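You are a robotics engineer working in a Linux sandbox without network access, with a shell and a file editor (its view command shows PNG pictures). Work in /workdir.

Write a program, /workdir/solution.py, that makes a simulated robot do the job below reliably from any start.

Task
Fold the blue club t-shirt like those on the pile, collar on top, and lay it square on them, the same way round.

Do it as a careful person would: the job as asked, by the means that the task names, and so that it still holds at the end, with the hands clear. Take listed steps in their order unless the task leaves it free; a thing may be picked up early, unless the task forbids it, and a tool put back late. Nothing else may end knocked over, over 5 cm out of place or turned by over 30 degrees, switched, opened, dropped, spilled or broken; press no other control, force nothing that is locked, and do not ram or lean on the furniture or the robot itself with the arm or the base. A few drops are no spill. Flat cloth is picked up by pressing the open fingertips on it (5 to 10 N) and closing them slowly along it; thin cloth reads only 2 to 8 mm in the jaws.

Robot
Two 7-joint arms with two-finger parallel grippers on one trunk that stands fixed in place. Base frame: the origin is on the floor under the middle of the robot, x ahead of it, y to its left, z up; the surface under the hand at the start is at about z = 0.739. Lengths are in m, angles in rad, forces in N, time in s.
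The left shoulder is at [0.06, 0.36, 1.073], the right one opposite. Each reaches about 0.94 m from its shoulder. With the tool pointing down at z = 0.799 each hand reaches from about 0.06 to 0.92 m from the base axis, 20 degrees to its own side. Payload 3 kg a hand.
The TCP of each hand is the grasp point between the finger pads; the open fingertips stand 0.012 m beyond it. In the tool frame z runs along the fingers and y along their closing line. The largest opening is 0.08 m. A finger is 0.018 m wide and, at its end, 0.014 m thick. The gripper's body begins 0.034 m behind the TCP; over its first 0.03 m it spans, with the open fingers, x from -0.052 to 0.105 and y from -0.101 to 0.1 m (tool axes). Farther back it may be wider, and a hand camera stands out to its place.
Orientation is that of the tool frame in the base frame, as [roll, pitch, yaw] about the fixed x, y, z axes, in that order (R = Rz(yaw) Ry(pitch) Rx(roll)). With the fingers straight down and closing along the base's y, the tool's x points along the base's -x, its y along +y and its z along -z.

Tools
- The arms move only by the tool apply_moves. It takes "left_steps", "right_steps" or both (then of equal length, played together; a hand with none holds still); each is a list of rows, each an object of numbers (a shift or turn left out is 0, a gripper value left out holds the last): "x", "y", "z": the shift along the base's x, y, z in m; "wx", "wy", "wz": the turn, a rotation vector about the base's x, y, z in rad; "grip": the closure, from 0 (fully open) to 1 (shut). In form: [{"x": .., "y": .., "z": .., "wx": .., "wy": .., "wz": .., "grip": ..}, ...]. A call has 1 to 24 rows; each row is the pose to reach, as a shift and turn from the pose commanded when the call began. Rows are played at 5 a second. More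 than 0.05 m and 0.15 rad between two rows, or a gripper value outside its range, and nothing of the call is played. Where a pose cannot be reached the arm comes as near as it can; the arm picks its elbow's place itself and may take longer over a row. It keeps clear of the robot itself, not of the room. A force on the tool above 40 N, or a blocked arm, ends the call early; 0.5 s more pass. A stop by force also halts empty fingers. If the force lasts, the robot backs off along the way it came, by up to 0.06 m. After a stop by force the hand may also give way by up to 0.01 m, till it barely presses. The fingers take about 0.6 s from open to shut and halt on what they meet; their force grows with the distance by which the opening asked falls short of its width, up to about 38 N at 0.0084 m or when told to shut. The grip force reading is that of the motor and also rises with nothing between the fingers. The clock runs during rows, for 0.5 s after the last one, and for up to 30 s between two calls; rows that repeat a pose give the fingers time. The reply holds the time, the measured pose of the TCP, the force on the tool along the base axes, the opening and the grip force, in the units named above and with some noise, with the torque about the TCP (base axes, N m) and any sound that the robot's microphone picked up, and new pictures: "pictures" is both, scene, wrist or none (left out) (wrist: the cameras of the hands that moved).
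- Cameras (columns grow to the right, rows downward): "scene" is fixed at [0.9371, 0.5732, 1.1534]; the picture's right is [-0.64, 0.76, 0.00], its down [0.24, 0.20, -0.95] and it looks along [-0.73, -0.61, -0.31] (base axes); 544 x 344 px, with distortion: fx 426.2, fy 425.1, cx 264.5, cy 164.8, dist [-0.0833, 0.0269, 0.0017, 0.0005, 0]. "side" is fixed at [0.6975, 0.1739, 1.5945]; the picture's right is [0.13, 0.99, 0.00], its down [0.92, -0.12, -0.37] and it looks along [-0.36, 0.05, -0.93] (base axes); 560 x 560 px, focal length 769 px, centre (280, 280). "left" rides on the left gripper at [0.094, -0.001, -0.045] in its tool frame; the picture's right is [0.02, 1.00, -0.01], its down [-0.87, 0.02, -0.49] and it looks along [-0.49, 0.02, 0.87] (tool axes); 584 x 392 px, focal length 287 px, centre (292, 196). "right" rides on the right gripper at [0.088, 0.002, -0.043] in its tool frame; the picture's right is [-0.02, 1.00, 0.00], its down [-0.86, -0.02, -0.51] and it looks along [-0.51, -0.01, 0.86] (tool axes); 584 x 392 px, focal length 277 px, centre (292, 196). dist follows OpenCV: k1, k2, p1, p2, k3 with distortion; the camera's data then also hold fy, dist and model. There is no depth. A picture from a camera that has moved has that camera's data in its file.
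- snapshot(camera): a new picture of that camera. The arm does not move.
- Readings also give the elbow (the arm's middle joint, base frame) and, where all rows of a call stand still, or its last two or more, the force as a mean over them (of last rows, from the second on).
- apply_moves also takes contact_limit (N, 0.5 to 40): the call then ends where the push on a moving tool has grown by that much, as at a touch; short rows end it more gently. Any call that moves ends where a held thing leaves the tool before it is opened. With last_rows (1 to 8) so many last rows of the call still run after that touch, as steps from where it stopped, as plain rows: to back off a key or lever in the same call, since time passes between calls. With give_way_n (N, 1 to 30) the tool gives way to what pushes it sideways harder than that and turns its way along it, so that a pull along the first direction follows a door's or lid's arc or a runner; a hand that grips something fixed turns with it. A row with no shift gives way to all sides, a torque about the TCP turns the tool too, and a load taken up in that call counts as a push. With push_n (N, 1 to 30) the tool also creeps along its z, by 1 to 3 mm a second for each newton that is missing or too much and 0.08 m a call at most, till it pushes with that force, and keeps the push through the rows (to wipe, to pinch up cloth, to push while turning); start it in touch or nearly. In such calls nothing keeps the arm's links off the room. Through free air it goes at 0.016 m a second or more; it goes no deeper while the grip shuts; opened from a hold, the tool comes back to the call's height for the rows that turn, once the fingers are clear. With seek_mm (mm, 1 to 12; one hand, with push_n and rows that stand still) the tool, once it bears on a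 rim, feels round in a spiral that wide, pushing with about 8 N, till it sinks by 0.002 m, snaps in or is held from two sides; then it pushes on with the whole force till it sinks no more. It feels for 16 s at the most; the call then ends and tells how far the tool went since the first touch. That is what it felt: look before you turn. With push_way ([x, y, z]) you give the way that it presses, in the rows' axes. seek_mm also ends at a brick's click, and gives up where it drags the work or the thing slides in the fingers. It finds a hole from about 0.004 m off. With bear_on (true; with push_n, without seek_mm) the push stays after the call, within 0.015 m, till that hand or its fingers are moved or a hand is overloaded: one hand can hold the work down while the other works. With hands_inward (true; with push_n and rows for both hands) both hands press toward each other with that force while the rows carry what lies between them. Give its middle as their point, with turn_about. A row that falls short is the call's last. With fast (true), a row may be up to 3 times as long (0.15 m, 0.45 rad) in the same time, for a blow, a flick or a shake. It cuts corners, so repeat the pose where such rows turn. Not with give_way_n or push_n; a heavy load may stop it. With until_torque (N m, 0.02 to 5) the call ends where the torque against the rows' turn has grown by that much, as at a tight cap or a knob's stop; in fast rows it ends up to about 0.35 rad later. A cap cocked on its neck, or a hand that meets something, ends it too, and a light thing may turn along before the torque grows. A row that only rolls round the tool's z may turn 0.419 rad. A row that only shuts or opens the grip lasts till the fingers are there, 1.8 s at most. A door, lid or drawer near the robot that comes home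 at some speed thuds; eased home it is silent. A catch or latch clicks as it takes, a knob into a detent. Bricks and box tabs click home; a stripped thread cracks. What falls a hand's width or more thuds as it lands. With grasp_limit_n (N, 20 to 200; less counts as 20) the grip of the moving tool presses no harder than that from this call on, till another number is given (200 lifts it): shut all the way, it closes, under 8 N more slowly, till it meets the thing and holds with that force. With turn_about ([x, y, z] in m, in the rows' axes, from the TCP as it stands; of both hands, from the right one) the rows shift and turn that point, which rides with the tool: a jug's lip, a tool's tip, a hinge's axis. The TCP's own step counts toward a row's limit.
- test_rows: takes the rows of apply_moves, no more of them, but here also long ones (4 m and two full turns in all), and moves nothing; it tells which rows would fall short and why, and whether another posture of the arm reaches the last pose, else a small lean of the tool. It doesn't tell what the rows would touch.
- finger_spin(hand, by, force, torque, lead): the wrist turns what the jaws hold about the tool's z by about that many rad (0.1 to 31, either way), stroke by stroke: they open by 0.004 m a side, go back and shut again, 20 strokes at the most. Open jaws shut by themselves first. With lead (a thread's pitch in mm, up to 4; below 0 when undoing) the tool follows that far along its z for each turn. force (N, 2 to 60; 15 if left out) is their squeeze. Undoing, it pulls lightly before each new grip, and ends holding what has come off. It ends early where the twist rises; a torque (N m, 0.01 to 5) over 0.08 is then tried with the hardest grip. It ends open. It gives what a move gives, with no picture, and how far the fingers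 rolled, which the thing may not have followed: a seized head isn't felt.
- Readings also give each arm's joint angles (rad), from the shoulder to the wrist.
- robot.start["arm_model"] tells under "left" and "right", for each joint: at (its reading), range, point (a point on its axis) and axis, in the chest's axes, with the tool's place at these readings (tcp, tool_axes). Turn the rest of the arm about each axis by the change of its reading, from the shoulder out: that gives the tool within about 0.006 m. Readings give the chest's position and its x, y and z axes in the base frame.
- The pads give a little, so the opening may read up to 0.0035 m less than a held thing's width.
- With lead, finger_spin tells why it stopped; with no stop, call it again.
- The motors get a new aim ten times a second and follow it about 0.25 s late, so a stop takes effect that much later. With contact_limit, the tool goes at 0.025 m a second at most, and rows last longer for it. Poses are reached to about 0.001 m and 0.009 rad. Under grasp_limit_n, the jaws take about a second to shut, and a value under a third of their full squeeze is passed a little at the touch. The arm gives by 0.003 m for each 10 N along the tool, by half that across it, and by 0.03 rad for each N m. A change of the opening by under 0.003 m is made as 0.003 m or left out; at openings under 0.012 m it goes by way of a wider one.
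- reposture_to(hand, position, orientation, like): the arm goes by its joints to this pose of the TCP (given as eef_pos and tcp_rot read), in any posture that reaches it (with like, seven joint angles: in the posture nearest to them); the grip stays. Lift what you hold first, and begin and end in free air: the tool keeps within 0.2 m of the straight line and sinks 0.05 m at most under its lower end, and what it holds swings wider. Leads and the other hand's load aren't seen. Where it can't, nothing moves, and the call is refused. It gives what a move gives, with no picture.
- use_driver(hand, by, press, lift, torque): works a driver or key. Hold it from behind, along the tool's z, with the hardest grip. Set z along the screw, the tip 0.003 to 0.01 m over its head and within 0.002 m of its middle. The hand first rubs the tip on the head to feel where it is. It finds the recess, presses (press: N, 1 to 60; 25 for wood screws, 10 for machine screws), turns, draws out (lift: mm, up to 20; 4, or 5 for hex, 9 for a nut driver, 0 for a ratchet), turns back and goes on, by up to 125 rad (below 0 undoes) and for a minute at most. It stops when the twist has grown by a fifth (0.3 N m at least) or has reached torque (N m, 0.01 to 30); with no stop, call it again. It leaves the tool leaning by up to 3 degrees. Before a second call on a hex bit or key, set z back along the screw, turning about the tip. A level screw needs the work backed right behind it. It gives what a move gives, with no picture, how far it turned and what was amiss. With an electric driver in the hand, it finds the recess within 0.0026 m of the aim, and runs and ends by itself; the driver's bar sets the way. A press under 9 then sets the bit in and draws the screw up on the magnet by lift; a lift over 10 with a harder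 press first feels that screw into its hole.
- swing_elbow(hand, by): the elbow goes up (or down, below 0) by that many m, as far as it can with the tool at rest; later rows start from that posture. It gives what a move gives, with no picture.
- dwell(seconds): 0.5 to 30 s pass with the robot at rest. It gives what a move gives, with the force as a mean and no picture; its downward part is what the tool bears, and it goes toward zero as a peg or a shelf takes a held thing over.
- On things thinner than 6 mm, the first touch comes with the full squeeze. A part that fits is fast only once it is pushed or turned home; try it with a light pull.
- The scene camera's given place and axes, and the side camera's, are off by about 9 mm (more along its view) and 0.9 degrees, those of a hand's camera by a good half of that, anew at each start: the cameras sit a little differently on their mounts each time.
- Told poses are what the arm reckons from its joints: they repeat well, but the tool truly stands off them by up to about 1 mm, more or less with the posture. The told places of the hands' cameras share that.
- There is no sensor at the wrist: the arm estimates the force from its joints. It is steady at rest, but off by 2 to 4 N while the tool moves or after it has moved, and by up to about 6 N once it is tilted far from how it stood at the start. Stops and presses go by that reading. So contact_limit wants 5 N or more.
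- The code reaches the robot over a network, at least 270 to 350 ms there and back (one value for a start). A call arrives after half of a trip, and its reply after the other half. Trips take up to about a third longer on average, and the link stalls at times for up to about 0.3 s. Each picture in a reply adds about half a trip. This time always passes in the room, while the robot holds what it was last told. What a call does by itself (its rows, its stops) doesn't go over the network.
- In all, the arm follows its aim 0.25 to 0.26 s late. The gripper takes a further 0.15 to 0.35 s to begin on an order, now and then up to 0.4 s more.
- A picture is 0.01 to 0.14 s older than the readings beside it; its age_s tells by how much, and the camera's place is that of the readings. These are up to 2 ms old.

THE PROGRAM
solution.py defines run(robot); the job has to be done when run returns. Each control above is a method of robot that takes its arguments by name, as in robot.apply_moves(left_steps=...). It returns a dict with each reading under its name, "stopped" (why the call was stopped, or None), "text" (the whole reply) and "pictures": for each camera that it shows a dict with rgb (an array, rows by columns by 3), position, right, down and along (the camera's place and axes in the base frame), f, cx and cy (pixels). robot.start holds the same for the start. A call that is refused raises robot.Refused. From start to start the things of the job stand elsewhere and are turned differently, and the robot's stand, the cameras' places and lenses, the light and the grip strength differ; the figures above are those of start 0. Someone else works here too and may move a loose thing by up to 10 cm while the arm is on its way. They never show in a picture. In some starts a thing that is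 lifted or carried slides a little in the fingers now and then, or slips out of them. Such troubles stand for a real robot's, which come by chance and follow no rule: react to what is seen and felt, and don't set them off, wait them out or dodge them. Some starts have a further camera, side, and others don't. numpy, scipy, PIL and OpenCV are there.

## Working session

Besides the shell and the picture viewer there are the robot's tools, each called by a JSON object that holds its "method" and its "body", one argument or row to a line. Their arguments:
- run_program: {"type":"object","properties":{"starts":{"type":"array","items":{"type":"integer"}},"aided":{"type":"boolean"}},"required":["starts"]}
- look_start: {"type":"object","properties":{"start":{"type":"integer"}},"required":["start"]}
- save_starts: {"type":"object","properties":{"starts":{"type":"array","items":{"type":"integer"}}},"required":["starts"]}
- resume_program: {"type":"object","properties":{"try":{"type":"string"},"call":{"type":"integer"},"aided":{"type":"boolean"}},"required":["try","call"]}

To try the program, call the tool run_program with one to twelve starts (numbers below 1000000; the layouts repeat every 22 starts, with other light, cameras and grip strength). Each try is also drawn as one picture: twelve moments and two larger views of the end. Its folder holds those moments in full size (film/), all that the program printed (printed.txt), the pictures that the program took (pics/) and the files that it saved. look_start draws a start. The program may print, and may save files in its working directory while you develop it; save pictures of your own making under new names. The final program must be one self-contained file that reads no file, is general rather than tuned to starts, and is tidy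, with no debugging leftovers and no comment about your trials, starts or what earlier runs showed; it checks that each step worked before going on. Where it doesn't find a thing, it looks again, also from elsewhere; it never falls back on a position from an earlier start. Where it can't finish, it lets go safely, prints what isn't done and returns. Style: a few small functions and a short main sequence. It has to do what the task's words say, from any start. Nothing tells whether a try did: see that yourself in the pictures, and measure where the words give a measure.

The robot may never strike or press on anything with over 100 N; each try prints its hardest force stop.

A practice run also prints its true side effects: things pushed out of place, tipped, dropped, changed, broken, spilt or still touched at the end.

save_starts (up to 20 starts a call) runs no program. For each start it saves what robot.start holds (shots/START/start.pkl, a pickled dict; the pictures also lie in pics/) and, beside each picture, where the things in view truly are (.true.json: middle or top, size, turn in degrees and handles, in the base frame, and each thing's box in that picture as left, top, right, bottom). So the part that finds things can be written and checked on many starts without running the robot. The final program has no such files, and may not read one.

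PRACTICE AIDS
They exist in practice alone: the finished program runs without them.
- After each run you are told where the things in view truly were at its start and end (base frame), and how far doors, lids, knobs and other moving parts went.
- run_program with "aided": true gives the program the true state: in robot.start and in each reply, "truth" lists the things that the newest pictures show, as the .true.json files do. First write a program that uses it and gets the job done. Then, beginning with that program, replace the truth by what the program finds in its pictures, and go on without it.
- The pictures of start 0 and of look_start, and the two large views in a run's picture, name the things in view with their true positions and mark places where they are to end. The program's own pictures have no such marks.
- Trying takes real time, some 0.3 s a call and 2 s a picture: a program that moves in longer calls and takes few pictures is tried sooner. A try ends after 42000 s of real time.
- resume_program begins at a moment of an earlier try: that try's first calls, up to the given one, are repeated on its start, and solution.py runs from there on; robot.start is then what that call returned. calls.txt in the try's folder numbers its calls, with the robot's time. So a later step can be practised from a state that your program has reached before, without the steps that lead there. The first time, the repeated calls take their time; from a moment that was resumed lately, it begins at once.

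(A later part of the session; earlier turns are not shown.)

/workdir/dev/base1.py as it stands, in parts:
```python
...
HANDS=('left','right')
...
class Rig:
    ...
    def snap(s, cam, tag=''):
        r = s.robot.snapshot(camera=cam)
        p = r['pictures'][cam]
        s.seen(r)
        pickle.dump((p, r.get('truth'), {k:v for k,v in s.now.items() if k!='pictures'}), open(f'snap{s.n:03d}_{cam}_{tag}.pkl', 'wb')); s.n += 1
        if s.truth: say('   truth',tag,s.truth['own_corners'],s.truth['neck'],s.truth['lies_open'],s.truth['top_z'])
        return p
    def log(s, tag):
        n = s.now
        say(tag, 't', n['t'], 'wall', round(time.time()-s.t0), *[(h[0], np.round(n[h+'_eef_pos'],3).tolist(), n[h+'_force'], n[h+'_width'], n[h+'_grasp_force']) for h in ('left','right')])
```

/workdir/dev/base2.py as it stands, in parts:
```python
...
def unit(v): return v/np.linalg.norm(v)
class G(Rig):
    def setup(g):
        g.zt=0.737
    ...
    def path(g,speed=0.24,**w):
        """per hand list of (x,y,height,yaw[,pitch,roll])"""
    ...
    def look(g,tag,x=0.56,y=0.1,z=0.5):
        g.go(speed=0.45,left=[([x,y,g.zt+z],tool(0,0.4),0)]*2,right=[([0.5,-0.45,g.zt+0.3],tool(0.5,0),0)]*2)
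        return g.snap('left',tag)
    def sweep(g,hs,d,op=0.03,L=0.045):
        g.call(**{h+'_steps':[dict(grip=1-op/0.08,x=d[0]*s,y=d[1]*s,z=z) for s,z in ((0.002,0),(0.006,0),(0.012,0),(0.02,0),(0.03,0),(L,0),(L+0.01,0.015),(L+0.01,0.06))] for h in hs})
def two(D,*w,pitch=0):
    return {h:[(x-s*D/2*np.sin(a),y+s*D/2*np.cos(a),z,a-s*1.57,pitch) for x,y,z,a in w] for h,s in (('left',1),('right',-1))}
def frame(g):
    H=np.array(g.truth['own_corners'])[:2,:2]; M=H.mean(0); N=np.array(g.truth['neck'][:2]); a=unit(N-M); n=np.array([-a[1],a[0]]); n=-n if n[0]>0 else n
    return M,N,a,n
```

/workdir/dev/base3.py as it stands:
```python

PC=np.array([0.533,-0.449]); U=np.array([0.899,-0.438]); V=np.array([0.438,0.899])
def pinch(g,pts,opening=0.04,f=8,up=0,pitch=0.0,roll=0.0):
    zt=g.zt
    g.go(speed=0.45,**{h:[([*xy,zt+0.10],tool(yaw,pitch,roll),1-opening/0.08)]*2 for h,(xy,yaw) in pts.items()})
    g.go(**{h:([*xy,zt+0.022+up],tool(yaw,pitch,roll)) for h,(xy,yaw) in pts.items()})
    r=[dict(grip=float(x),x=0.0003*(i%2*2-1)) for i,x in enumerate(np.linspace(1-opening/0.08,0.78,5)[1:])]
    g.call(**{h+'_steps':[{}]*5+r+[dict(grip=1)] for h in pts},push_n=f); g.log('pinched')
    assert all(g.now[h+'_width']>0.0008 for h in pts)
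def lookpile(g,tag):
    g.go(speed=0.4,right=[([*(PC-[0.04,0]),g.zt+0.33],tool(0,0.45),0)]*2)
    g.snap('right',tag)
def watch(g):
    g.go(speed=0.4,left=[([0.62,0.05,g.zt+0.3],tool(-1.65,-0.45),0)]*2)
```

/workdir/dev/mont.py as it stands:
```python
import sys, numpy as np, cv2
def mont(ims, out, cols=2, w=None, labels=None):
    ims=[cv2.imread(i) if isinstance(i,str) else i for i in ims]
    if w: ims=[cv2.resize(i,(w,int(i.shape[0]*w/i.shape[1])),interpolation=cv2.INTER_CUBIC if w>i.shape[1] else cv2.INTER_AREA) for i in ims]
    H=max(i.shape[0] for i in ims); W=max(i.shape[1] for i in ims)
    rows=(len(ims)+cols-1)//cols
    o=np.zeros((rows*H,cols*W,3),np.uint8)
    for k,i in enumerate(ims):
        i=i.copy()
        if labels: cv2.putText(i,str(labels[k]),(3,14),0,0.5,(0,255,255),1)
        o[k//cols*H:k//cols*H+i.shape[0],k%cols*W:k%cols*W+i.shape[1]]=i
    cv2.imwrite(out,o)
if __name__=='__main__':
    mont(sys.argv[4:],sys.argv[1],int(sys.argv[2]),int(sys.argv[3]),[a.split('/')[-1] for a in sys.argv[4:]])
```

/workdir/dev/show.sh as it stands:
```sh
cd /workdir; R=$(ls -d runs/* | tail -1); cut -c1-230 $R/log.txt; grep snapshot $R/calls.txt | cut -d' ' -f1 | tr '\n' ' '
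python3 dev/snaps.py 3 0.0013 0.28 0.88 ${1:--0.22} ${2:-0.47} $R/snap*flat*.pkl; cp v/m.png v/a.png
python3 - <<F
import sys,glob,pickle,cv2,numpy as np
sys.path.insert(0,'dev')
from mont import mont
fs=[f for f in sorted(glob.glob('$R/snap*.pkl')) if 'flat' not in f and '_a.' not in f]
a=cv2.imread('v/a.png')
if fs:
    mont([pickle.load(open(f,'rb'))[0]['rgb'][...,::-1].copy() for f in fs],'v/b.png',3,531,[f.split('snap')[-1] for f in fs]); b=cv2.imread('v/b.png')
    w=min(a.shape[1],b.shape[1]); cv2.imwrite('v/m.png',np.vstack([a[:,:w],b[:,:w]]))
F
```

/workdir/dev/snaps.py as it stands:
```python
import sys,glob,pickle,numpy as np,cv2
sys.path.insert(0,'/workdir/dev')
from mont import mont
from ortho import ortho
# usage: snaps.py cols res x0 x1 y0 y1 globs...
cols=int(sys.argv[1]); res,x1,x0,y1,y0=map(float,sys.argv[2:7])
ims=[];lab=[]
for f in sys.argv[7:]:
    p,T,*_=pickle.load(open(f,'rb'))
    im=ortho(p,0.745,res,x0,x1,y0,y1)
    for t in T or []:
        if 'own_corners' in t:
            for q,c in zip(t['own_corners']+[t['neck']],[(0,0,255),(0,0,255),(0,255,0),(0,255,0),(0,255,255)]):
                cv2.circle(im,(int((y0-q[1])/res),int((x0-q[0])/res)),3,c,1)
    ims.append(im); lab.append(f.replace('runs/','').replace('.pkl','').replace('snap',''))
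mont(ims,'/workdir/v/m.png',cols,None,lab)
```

```bash
cd /workdir; cut -c1-170 runs/016_start4/log.txt | grep -v truth; cat > dev/cal.py <<'E'
import pickle,glob,numpy as np,cv2,itertools,time
from scipy.spatial.transform import Rotation as Rot
from scipy.optimize import least_squares
def calibrate(shots):
    sift=cv2.SIFT_create(1200,contrastThreshold=0.008); feats=[]
    for h,p in shots:
        g=cv2.cvtColor(p['rgb'],cv2.COLOR_RGB2GRAY)
        k,d=sift.detectAndCompute(g,None)
        uv=np.array([q.pt for q in k])+OFF
        feats.append((np.c_[(uv-[p['cx'],p['cy']])/p['f'],np.ones(len(uv))],d))
    rows=[]
    for i,j in itertools.combinations(range(len(shots)),2):
        for m,n in cv2.BFMatcher().knnMatch(feats[i][1],feats[j][1],2):
            if m.distance<0.8*n.distance: rows.append((i,j,*feats[i][0][m.queryIdx],*feats[j][0][m.trainIdx]))
    rows=np.array(rows); idx=rows[:,:2].astype(int); ray=rows[:,2:].reshape(-1,2,3)
    A=np.array([np.c_[p['right'],p['down'],p['along']] for h,p in shots])[idx]; O=np.array([p['position'] for h,p in shots])[idx]; H=np.array([h=='right' for h,p in shots],int)[idx]
    def meet(x):
        x=x.reshape(2,6); R=Rot.from_rotvec(x[:,:3]).as_matrix()
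        d=(A@R[H]@ray[...,None])[...,0]; o=O+(A@x[H,3:][...,None])[...,0]
        n=np.cross(d[:,0],d[:,1]); s=np.linalg.norm(n,axis=1)+1e-9; b=o[:,1]-o[:,0]
        t=(np.cross(b,d[:,1])*n).sum(1)/s**2
        return (b*n).sum(1)/s, o[:,0]+t[:,None]*d[:,0]
    x=np.zeros(12); prior=np.tile([0.006]*3+[0.004]*3,2)
    for gate in (0.03,0.01,0.004):
        e,P=meet(x); ok=(abs(e)<gate)&(abs(P[:,2]-0.77)<0.1)
        x=least_squares(lambda x:np.r_[meet(x)[0][ok]/(gate/3),0.5*x/prior],x,loss='soft_l1',x_scale=prior).x
    e,P=meet(x)
    return x.reshape(2,6),ok.sum(),np.std(e[ok]),P[ok]
OFF=0.25
def fix(p,x):
    A=np.c_[p['right'],p['down'],p['along']]; B=A@Rot.from_rotvec(x[:3]).as_matrix()
    return dict(p,position=p['position']+A@x[3:],right=B[:,0],down=B[:,1],along=B[:,2])
if __name__=='__main__':
  from scipy import ndimage
  allr=[]
  for d in sorted(glob.glob('runs/01[67]_start*'),key=lambda d:int(d.split('start')[1])):
    s=pickle.load(open(d+'/start.pkl','rb'))
    shots=[(f.split('_')[-2],pickle.load(open(f,'rb'))[0]) for f in sorted(glob.glob(d+'/snap*'))]+[(h,s['pictures'][h]) for h in ('left','right')]
    t0=time.time(); x,n,sd,P=calibrate(shots); t0=time.time()-t0
    top=max((t for t in s['truth'] if t['name'].startswith('fold')),key=lambda t:t['centre'][2]); a=np.radians(top['yaw']+90); U=np.array([np.cos(a),np.sin(a),0]); V=np.array([-U[1],U[0],0])
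    uu,vv=np.meshgrid(np.arange(-.06,.06,.001),np.arange(-.04,.075,.001),indexing='ij'); W=np.array([*top['centre'][:2],top['foot_top_z'][1]])+uu[...,None]*U+vv[...,None]*V
    out=[]
    for X in (0*x,x):
        r=[]
        for h,p in shots:
            p=fix(p,X[int(h=='right')]); D=W-p['position']; w=D@p['along']; u=D@p['right']/w*p['f']+p['cx']-0.5; v=D@p['down']/w*p['f']+p['cy']-0.5
            if u.min()<0 or v.min()<0 or u.max()>583 or v.max()>391: continue
            im=cv2.remap(p['rgb'],u.astype('f4'),v.astype('f4'),1).astype(float); m=(im[...,0]-im[...,2])/(im[...,0]+im[...,2]+10)>0.2
            if 300<m.sum()<2000: r.append((uu[m].mean()*1000,vv[m].mean()*1000))
        out.append((np.round(np.mean(r,0),1).tolist(),np.round(np.std(r,0),1).tolist(),len(r)))
    print(d.split('start')[1],n,round(sd*1000,2),round(t0,1),out)
E
python3 dev/cal.py
```

```text
view t 3.9 wall 2 ('l', [0.559, 0.27, 1.358], [0.7, 0.0, 0.8], 0.0801, 0.1) ('r', [0.558, -0.271, 1.359], [-1.6, -0.2, -0.8], 0.0801, 0.1)
short left 0.222 ['left hand out of reach, approached as far as the arm can: row 1 (row 1: joint 4 at its end (1 is at the shoulder); short by 0.038 m and 0.175 rad)', 'r
short right 0.223 ['left hand out of reach, approached as far as the arm can: row 1 (row 1: joint 4 at its end (1 is at the shoulder); short by 0.038 m and 0.175 rad)', '
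view t 6.4 wall 4 ('l', [0.562, 0.265, 1.338], [1.0, -1.7, -0.9], 0.0801, 0.0) ('r', [0.562, -0.265, 1.338], [-0.6, -0.8, 0.2], 0.0801, 0.0)
short left 0.148 ['left hand out of reach, approached as far as the arm can: row 1 (row 1: joint 4 at its end (1 is at the shoulder); short by 0.017 m and 0.262 rad)', 'r
short right 0.148 ['left hand out of reach, approached as far as the arm can: row 1 (row 1: joint 4 at its end (1 is at the shoulder); short by 0.017 m and 0.262 rad)', '
view t 8.6 wall 6 ('l', [0.562, 0.263, 1.336], [0.2, 0.3, -0.2], 0.0801, 0.2) ('r', [0.562, -0.264, 1.336], [-0.6, -0.8, -0.1], 0.0801, 0.1)
0 796 1.51 1.2 [([-14.6, 25.2], [4.3, 6.5], 6), ([-16.6, 24.1], [1.8, 3.0], 6)]
1 493 1.72 1.0 [([-12.1, 27.5], [10.0, 0.6], 2), ([-11.2, 25.2], [1.1, 1.1], 2)]
2 469 1.5 1.2 [([-15.0, 21.6], [2.6, 2.8], 3), ([-15.3, 24.0], [2.0, 0.9], 3)]
3 569 1.55 1.1 [([-13.1, 26.3], [6.2, 1.0], 2), ([-12.9, 23.8], [0.4, 0.4], 2)]
4 810 1.42 1.1 [([-8.3, 27.7], [0.2, 0.1], 3), ([-10.4, 22.8], [0.1, 0.0], 3)]
5 724 1.47 1.0 [([-4.7, 22.3], [2.7, 0.9], 3), ([-9.1, 24.5], [1.2, 2.3], 3)]
6 727 1.49 1.0 [([-11.7, 23.3], [5.8, 1.4], 3), ([-15.1, 21.9], [0.5, 0.4], 4)]
7 688 1.5 1.0 [([-7.9, 19.3], [3.3, 8.0], 4), ([-12.9, 23.6], [0.7, 0.6], 4)]
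8 725 1.45 1.0 [([-18.1, 23.3], [7.6, 7.8], 5), ([-15.8, 24.1], [1.9, 2.6], 5)]
9 822 1.21 0.7 [([-16.0, 24.1], [3.3, 6.3], 5), ([-14.1, 22.7], [1.3, 2.3], 5)]
10 585 1.66 1.0 [([-10.4, 30.2], [0.3, 0.6], 2), ([-13.7, 26.4], [0.2, 2.0], 2)]
11 911 1.28 0.9 [([-15.6, 21.9], [1.8, 3.2], 5), ([-15.9, 24.8], [0.9, 2.7], 5)]
12 802 1.41 1.0 [([-24.0, 29.4], [0.4, 2.6], 2), ([-14.5, 25.6], [0.3, 1.1], 2)]
13 480 1.64 1.0 [([-11.4, 23.8], [7.0, 4.0], 2), ([-14.2, 24.6], [0.2, 0.6], 2)]
14 749 1.33 1.0 [([-15.6, 18.4], [0.9, 3.6], 4), ([-14.0, 21.4], [2.0, 1.8], 4)]
15 591 1.58 1.0 [([-17.0, 25.1], [2.5, 2.1], 3), ([-16.3, 23.4], [0.9, 0.4], 3)]
16 903 1.39 0.9 [([-12.0, 21.1], [2.2, 5.5], 6), ([-13.5, 22.9], [1.2, 2.4], 6)]
17 556 1.54 1.0 [([-15.1, 19.5], [4.1, 2.5], 5), ([-15.0, 24.2], [1.0, 2.4], 5)]
18 460 1.47 0.9 [([-9.3, 23.7], [1.4, 4.6], 2), ([-11.4, 23.0], [0.6, 0.1], 2)]
19 630 1.52 0.9 [([-19.9, 26.4], [0.0, 0.0], 1), ([-17.0, 24.1], [0.7, 1.2], 2)]
20 427 1.69 0.8 [([-10.8, 22.1], [6.7, 2.3], 2), ([-14.3, 23.7], [0.1, 0.7], 2)]
21 567 1.46 0.9 [([-9.9, 22.5], [1.2, 1.5], 2), ([-9.5, 24.2], [0.9, 1.3], 2)]
24 509 1.53 0.8 [([-9.9, 22.5], [7.9, 3.1], 3), ([-10.0, 26.0], [2.0, 2.1], 3)]
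```

```bash
cd /workdir; for v in "0.008 0.8 soft_l1 0.25" "0.008 0.7 cauchy 0.25" "0.016 0.7 cauchy 0.25" "0.016 0.7 cauchy -0.25" "0.004 0.7 cauchy 0.25"; do set -- $v; sed -e "s/contrastThreshold=0.008/contrastThreshold=$1/; s/<0.8\*n/<$2*n/; s/soft_l1/$3/; s/^OFF=.*/OFF=$4/; s/(0.03,0.01,0.004)/(0.03,0.01,0.004,0.002)/; s/    print(d.split.*/    allr.append([n,sd*1000,*out[1][0],*out[1][1]])/" dev/cal.py > /tmp/c.py; echo "  print(np.round(np.mean(allr,0),2),np.round(np.std(allr,0),2),np.min(allr,0)[0])" >> /tmp/c.py; echo $v; python3 /tmp/c.py; done
```

```text
0.008 0.8 soft_l1 0.25
[533.52   0.87 -13.58  24.04   1.03   1.5 ] [1.3787e+02 5.0000e-02 2.4300e+00 1.2900e+00 6.6000e-01 1.0100e+00] 318.0
0.008 0.7 cauchy 0.25
[364.35   0.82 -13.68  23.91   1.08   1.53] [1.2031e+02 6.0000e-02 2.5100e+00 1.3400e+00 6.7000e-01 1.0800e+00] 202.0
0.016 0.7 cauchy 0.25
[289.78   0.78 -13.52  24.     1.09   1.54] [1.0393e+02 7.0000e-02 2.4600e+00 1.4000e+00 7.2000e-01 1.0400e+00] 141.0
0.016 0.7 cauchy -0.25
[289.3    0.78 -13.3   24.25   1.18   1.38] [1.0381e+02 8.0000e-02 2.1000e+00 1.3000e+00 7.0000e-01 1.0400e+00] 140.0
0.004 0.7 cauchy 0.25
[370.13   0.83 -13.66  23.9    1.07   1.51] [1.2408e+02 7.0000e-02 2.4700e+00 1.3500e+00 7.0000e-01 1.0500e+00] 201.0
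```

```bash
cd /workdir; cat > dev/tab.py <<'E'
import pickle,glob,numpy as np,cv2,sys,time
from scipy import ndimage
sys.path.insert(0,'dev')
from mont import mont
def sample(p,xy,z):
    d=np.concatenate([xy,np.full(xy.shape[:-1]+(1,),z)],-1)-p['position']; w=np.maximum(d@p['along'],1e-3)
    u=(d@p['right'])/w*p['f']+p['cx']; v=(d@p['down'])/w*p['f']+p['cy']
    return cv2.remap(p['rgb'].astype('f4'),u.astype('f4'),v.astype('f4'),cv2.INTER_LINEAR,borderValue=(np.nan,)*3)
def table(views,z):
    s=0.005; G=np.stack(np.meshgrid(np.arange(0.1,1.2,s),np.arange(-1,1,s),indexing='ij'),-1); X,Y=G[...,0],G[...,1]
    W=np.full(X.shape,np.nan)
    for p in views:
        im=sample(dict(p,rgb=cv2.GaussianBlur(p['rgb'],(0,0),1.2)),G,z); w=np.log((im[...,0]+8)/(im[...,2]+8))
        side=Y*p['position'][1]>=0
        w-=np.nanpercentile(w[side&(abs(X-0.72)<0.17)&(abs(Y)<0.5)],65)
        W[side]=w[side]
    return W
ims=[];lab=[]
for d in sorted(glob.glob('runs/01[67]_start*'),key=lambda d:int(d.split('start')[1])):
    W=table([pickle.load(open(f,'rb'))[0] for f in sorted(glob.glob(d+'/snap*'))[:2]],0.74)
    ims.append(cv2.applyColorMap(np.clip(np.nan_to_num(W[::-1,::-1],nan=-9)*300+200,0,255).astype('u1'),cv2.COLORMAP_JET)); lab.append(d.split('start')[1])
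mont(ims,'v/m.png',5,320,lab)
E
python3 dev/tab.py
```

```text
(no output)
```

View /workdir/v/m.png

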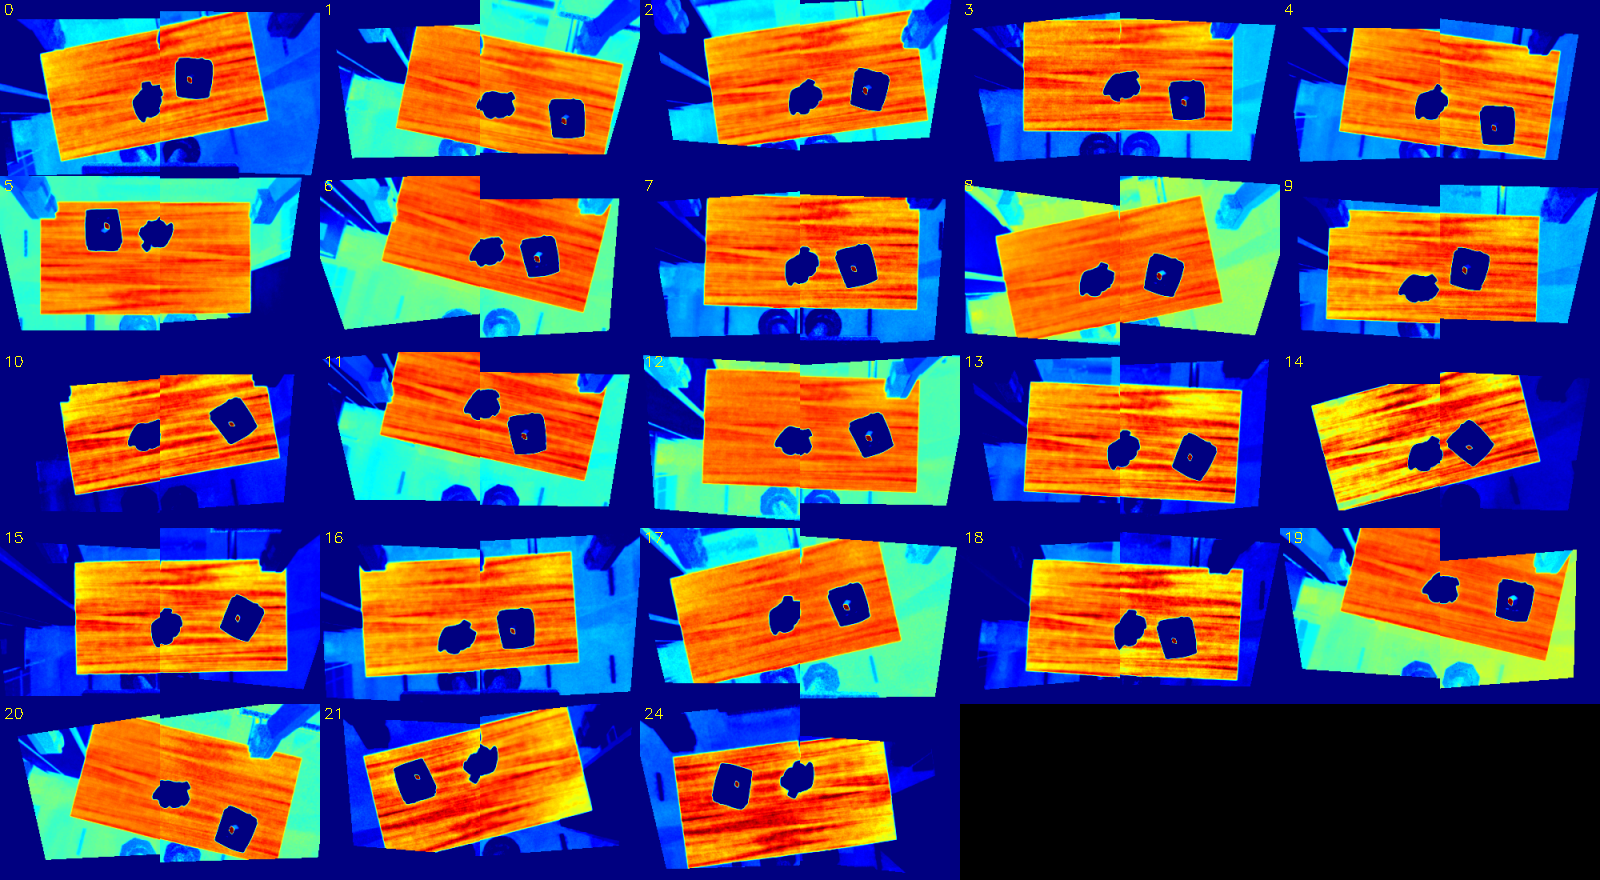

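```bash
cd /workdir; cat > dev/e13.py <<'E'
def run(robot):
    g=G(robot); g.setup(); g.snap('left','a')
    M,N,a,n=frame(g)
    H=np.array(sorted(g.truth['own_corners'][:2],key=lambda p:-p[1]))[:,:2]; e=unit(H[0]-H[1])
    P=[H[0]-0.014*e+0.014*a,H[1]+0.014*e+0.014*a]; A=np.arctan2(a[1],a[0])
    pinch(g,{'left':(P[0],A-1.57),'right':(P[1],A+1.57)},0.04,pitch=-0.15)
    D=np.linalg.norm(P[0]-P[1])+0.003; B=-0.6; f=np.array([np.cos(B),np.sin(B)]); o=np.array([0.56,0.2])
    def w(*l): return two(D,*[(*(o+s*f),h,B) for s,h in l],pitch=-0.15)
    g.path(**w((0.1,0.4),(0.03,0.52),(-0.05,0.52))); g.log('hang')
    g.path(speed=0.74,**w((0.03,0.52),(0.14,0.52),(0.22,0.50),(0.23,0.41),(0.21,0.29),(0.16,0.18),(0.10,0.10),(0.06,0.06),(0.03,0.04),(0,0.02))); g.log('swung'); g.snap('scene','s1')
    g.sweep(HANDS,-f); g.look('flat',0.62,0.08,0.5)
E
cat dev/base1.py dev/base2.py dev/base3.py dev/e13.py > solution.py; sed -i 's/0.0013 0.28 0.88/0.0013 ${3:-0.28} ${4:-0.88}/' dev/show.sh
```

```text
(no output)
```

{"method": "resume_program", "body": {
  "try": "009_start13",
  "call": 50,
  "aided": true
}}

```text
start 13: the program ran to its end; ended at 153 s after 10 calls; force stops 0; side effects: none; picture: runs/018_start13/film.png
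truly, at the start (base frame, m): blue club t-shirt middle [0.581, -0.019, 0.767], its own corners (two of the hem, then the upper outer ends) [[0.501, -0.023, 0.739], [0.579, -0.049, 0.742], [0.596, -0.104, 0.738], [0.501, 0.049, 0.738]], the middle of its top edge [0.683, -0.011, 0.746], 18% lying open; folded club t-shirt middle [0.533, -0.449, 0.768], turned -116.0 degrees; folded club t-shirt middle [0.539, -0.456, 0.747], turned -119.0 degrees
truly, at the end (base frame, m): blue club t-shirt middle [0.719, 0.089, 0.746], its own corners (two of the hem, then the upper outer ends) [[0.617, 0.353, 0.75], [0.446, 0.077, 0.743], [0.717, -0.135, 0.746], [0.927, 0.126, 0.744]], the middle of its top edge [0.726, 0.103, 0.739], 69% lying open; folded club t-shirt middle [0.533, -0.449, 0.768], turned -116.0 degrees; folded club t-shirt middle [0.539, -0.456, 0.747], turned -119.0 degrees
```

```bash
cd /workdir; bash dev/show.sh -0.28 0.41 0.4 1.05
```

```text
   truth a [[0.55, 0.436, 0.751], [0.312, 0.214, 0.748], [0.514, -0.078, 0.746], [0.813, 0.174, 0.757]] [0.755, 0.012, 0.74] 0.88 0.769
pinched t 136.6 wall 30 ('l', [0.55, 0.416, 0.753], [0.6, -2.8, 7.7], 0.0029, 37.6) ('r', [0.335, 0.215, 0.753], [2.5, 0.7, 8.7], 0.0034, 37.6)
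hang t 140.8 wall 58 ('l', [0.602, 0.353, 1.254], [1.1, -1.0, -0.8], 0.0029, 38.3) ('r', [0.432, 0.104, 1.253], [-0.1, 0.7, -0.2], 0.0031, 37.6)
swung t 144.7 wall 83 ('l', [0.645, 0.323, 0.758], [2.0, -0.6, 0.5], 0.0029, 37.7) ('r', [0.475, 0.076, 0.757], [0.9, -0.6, 0.9], 0.0031, 38.1)
   truth s1 [[0.652, 0.335, 0.752], [0.465, 0.067, 0.751], [0.717, -0.135, 0.746], [0.927, 0.126, 0.744]] [0.726, 0.104, 0.739] 0.65 0.779
short left 0.012 ['left hand out of reach, approached as far as the arm can: row 7 (row 7: the arm is stretched; short by 0.013 m and 0.052 rad)', "left joints allow a turn about the tool's z of: [4.014, -1.745]", "right joints al
   truth flat [[0.617, 0.353, 0.75], [0.446, 0.077, 0.743], [0.717, -0.135, 0.746], [0.927, 0.126, 0.744]] [0.726, 0.103, 0.739] 0.69 0.779
5 8 13 16 21 26 36 41 42 50 51 57 60 
```

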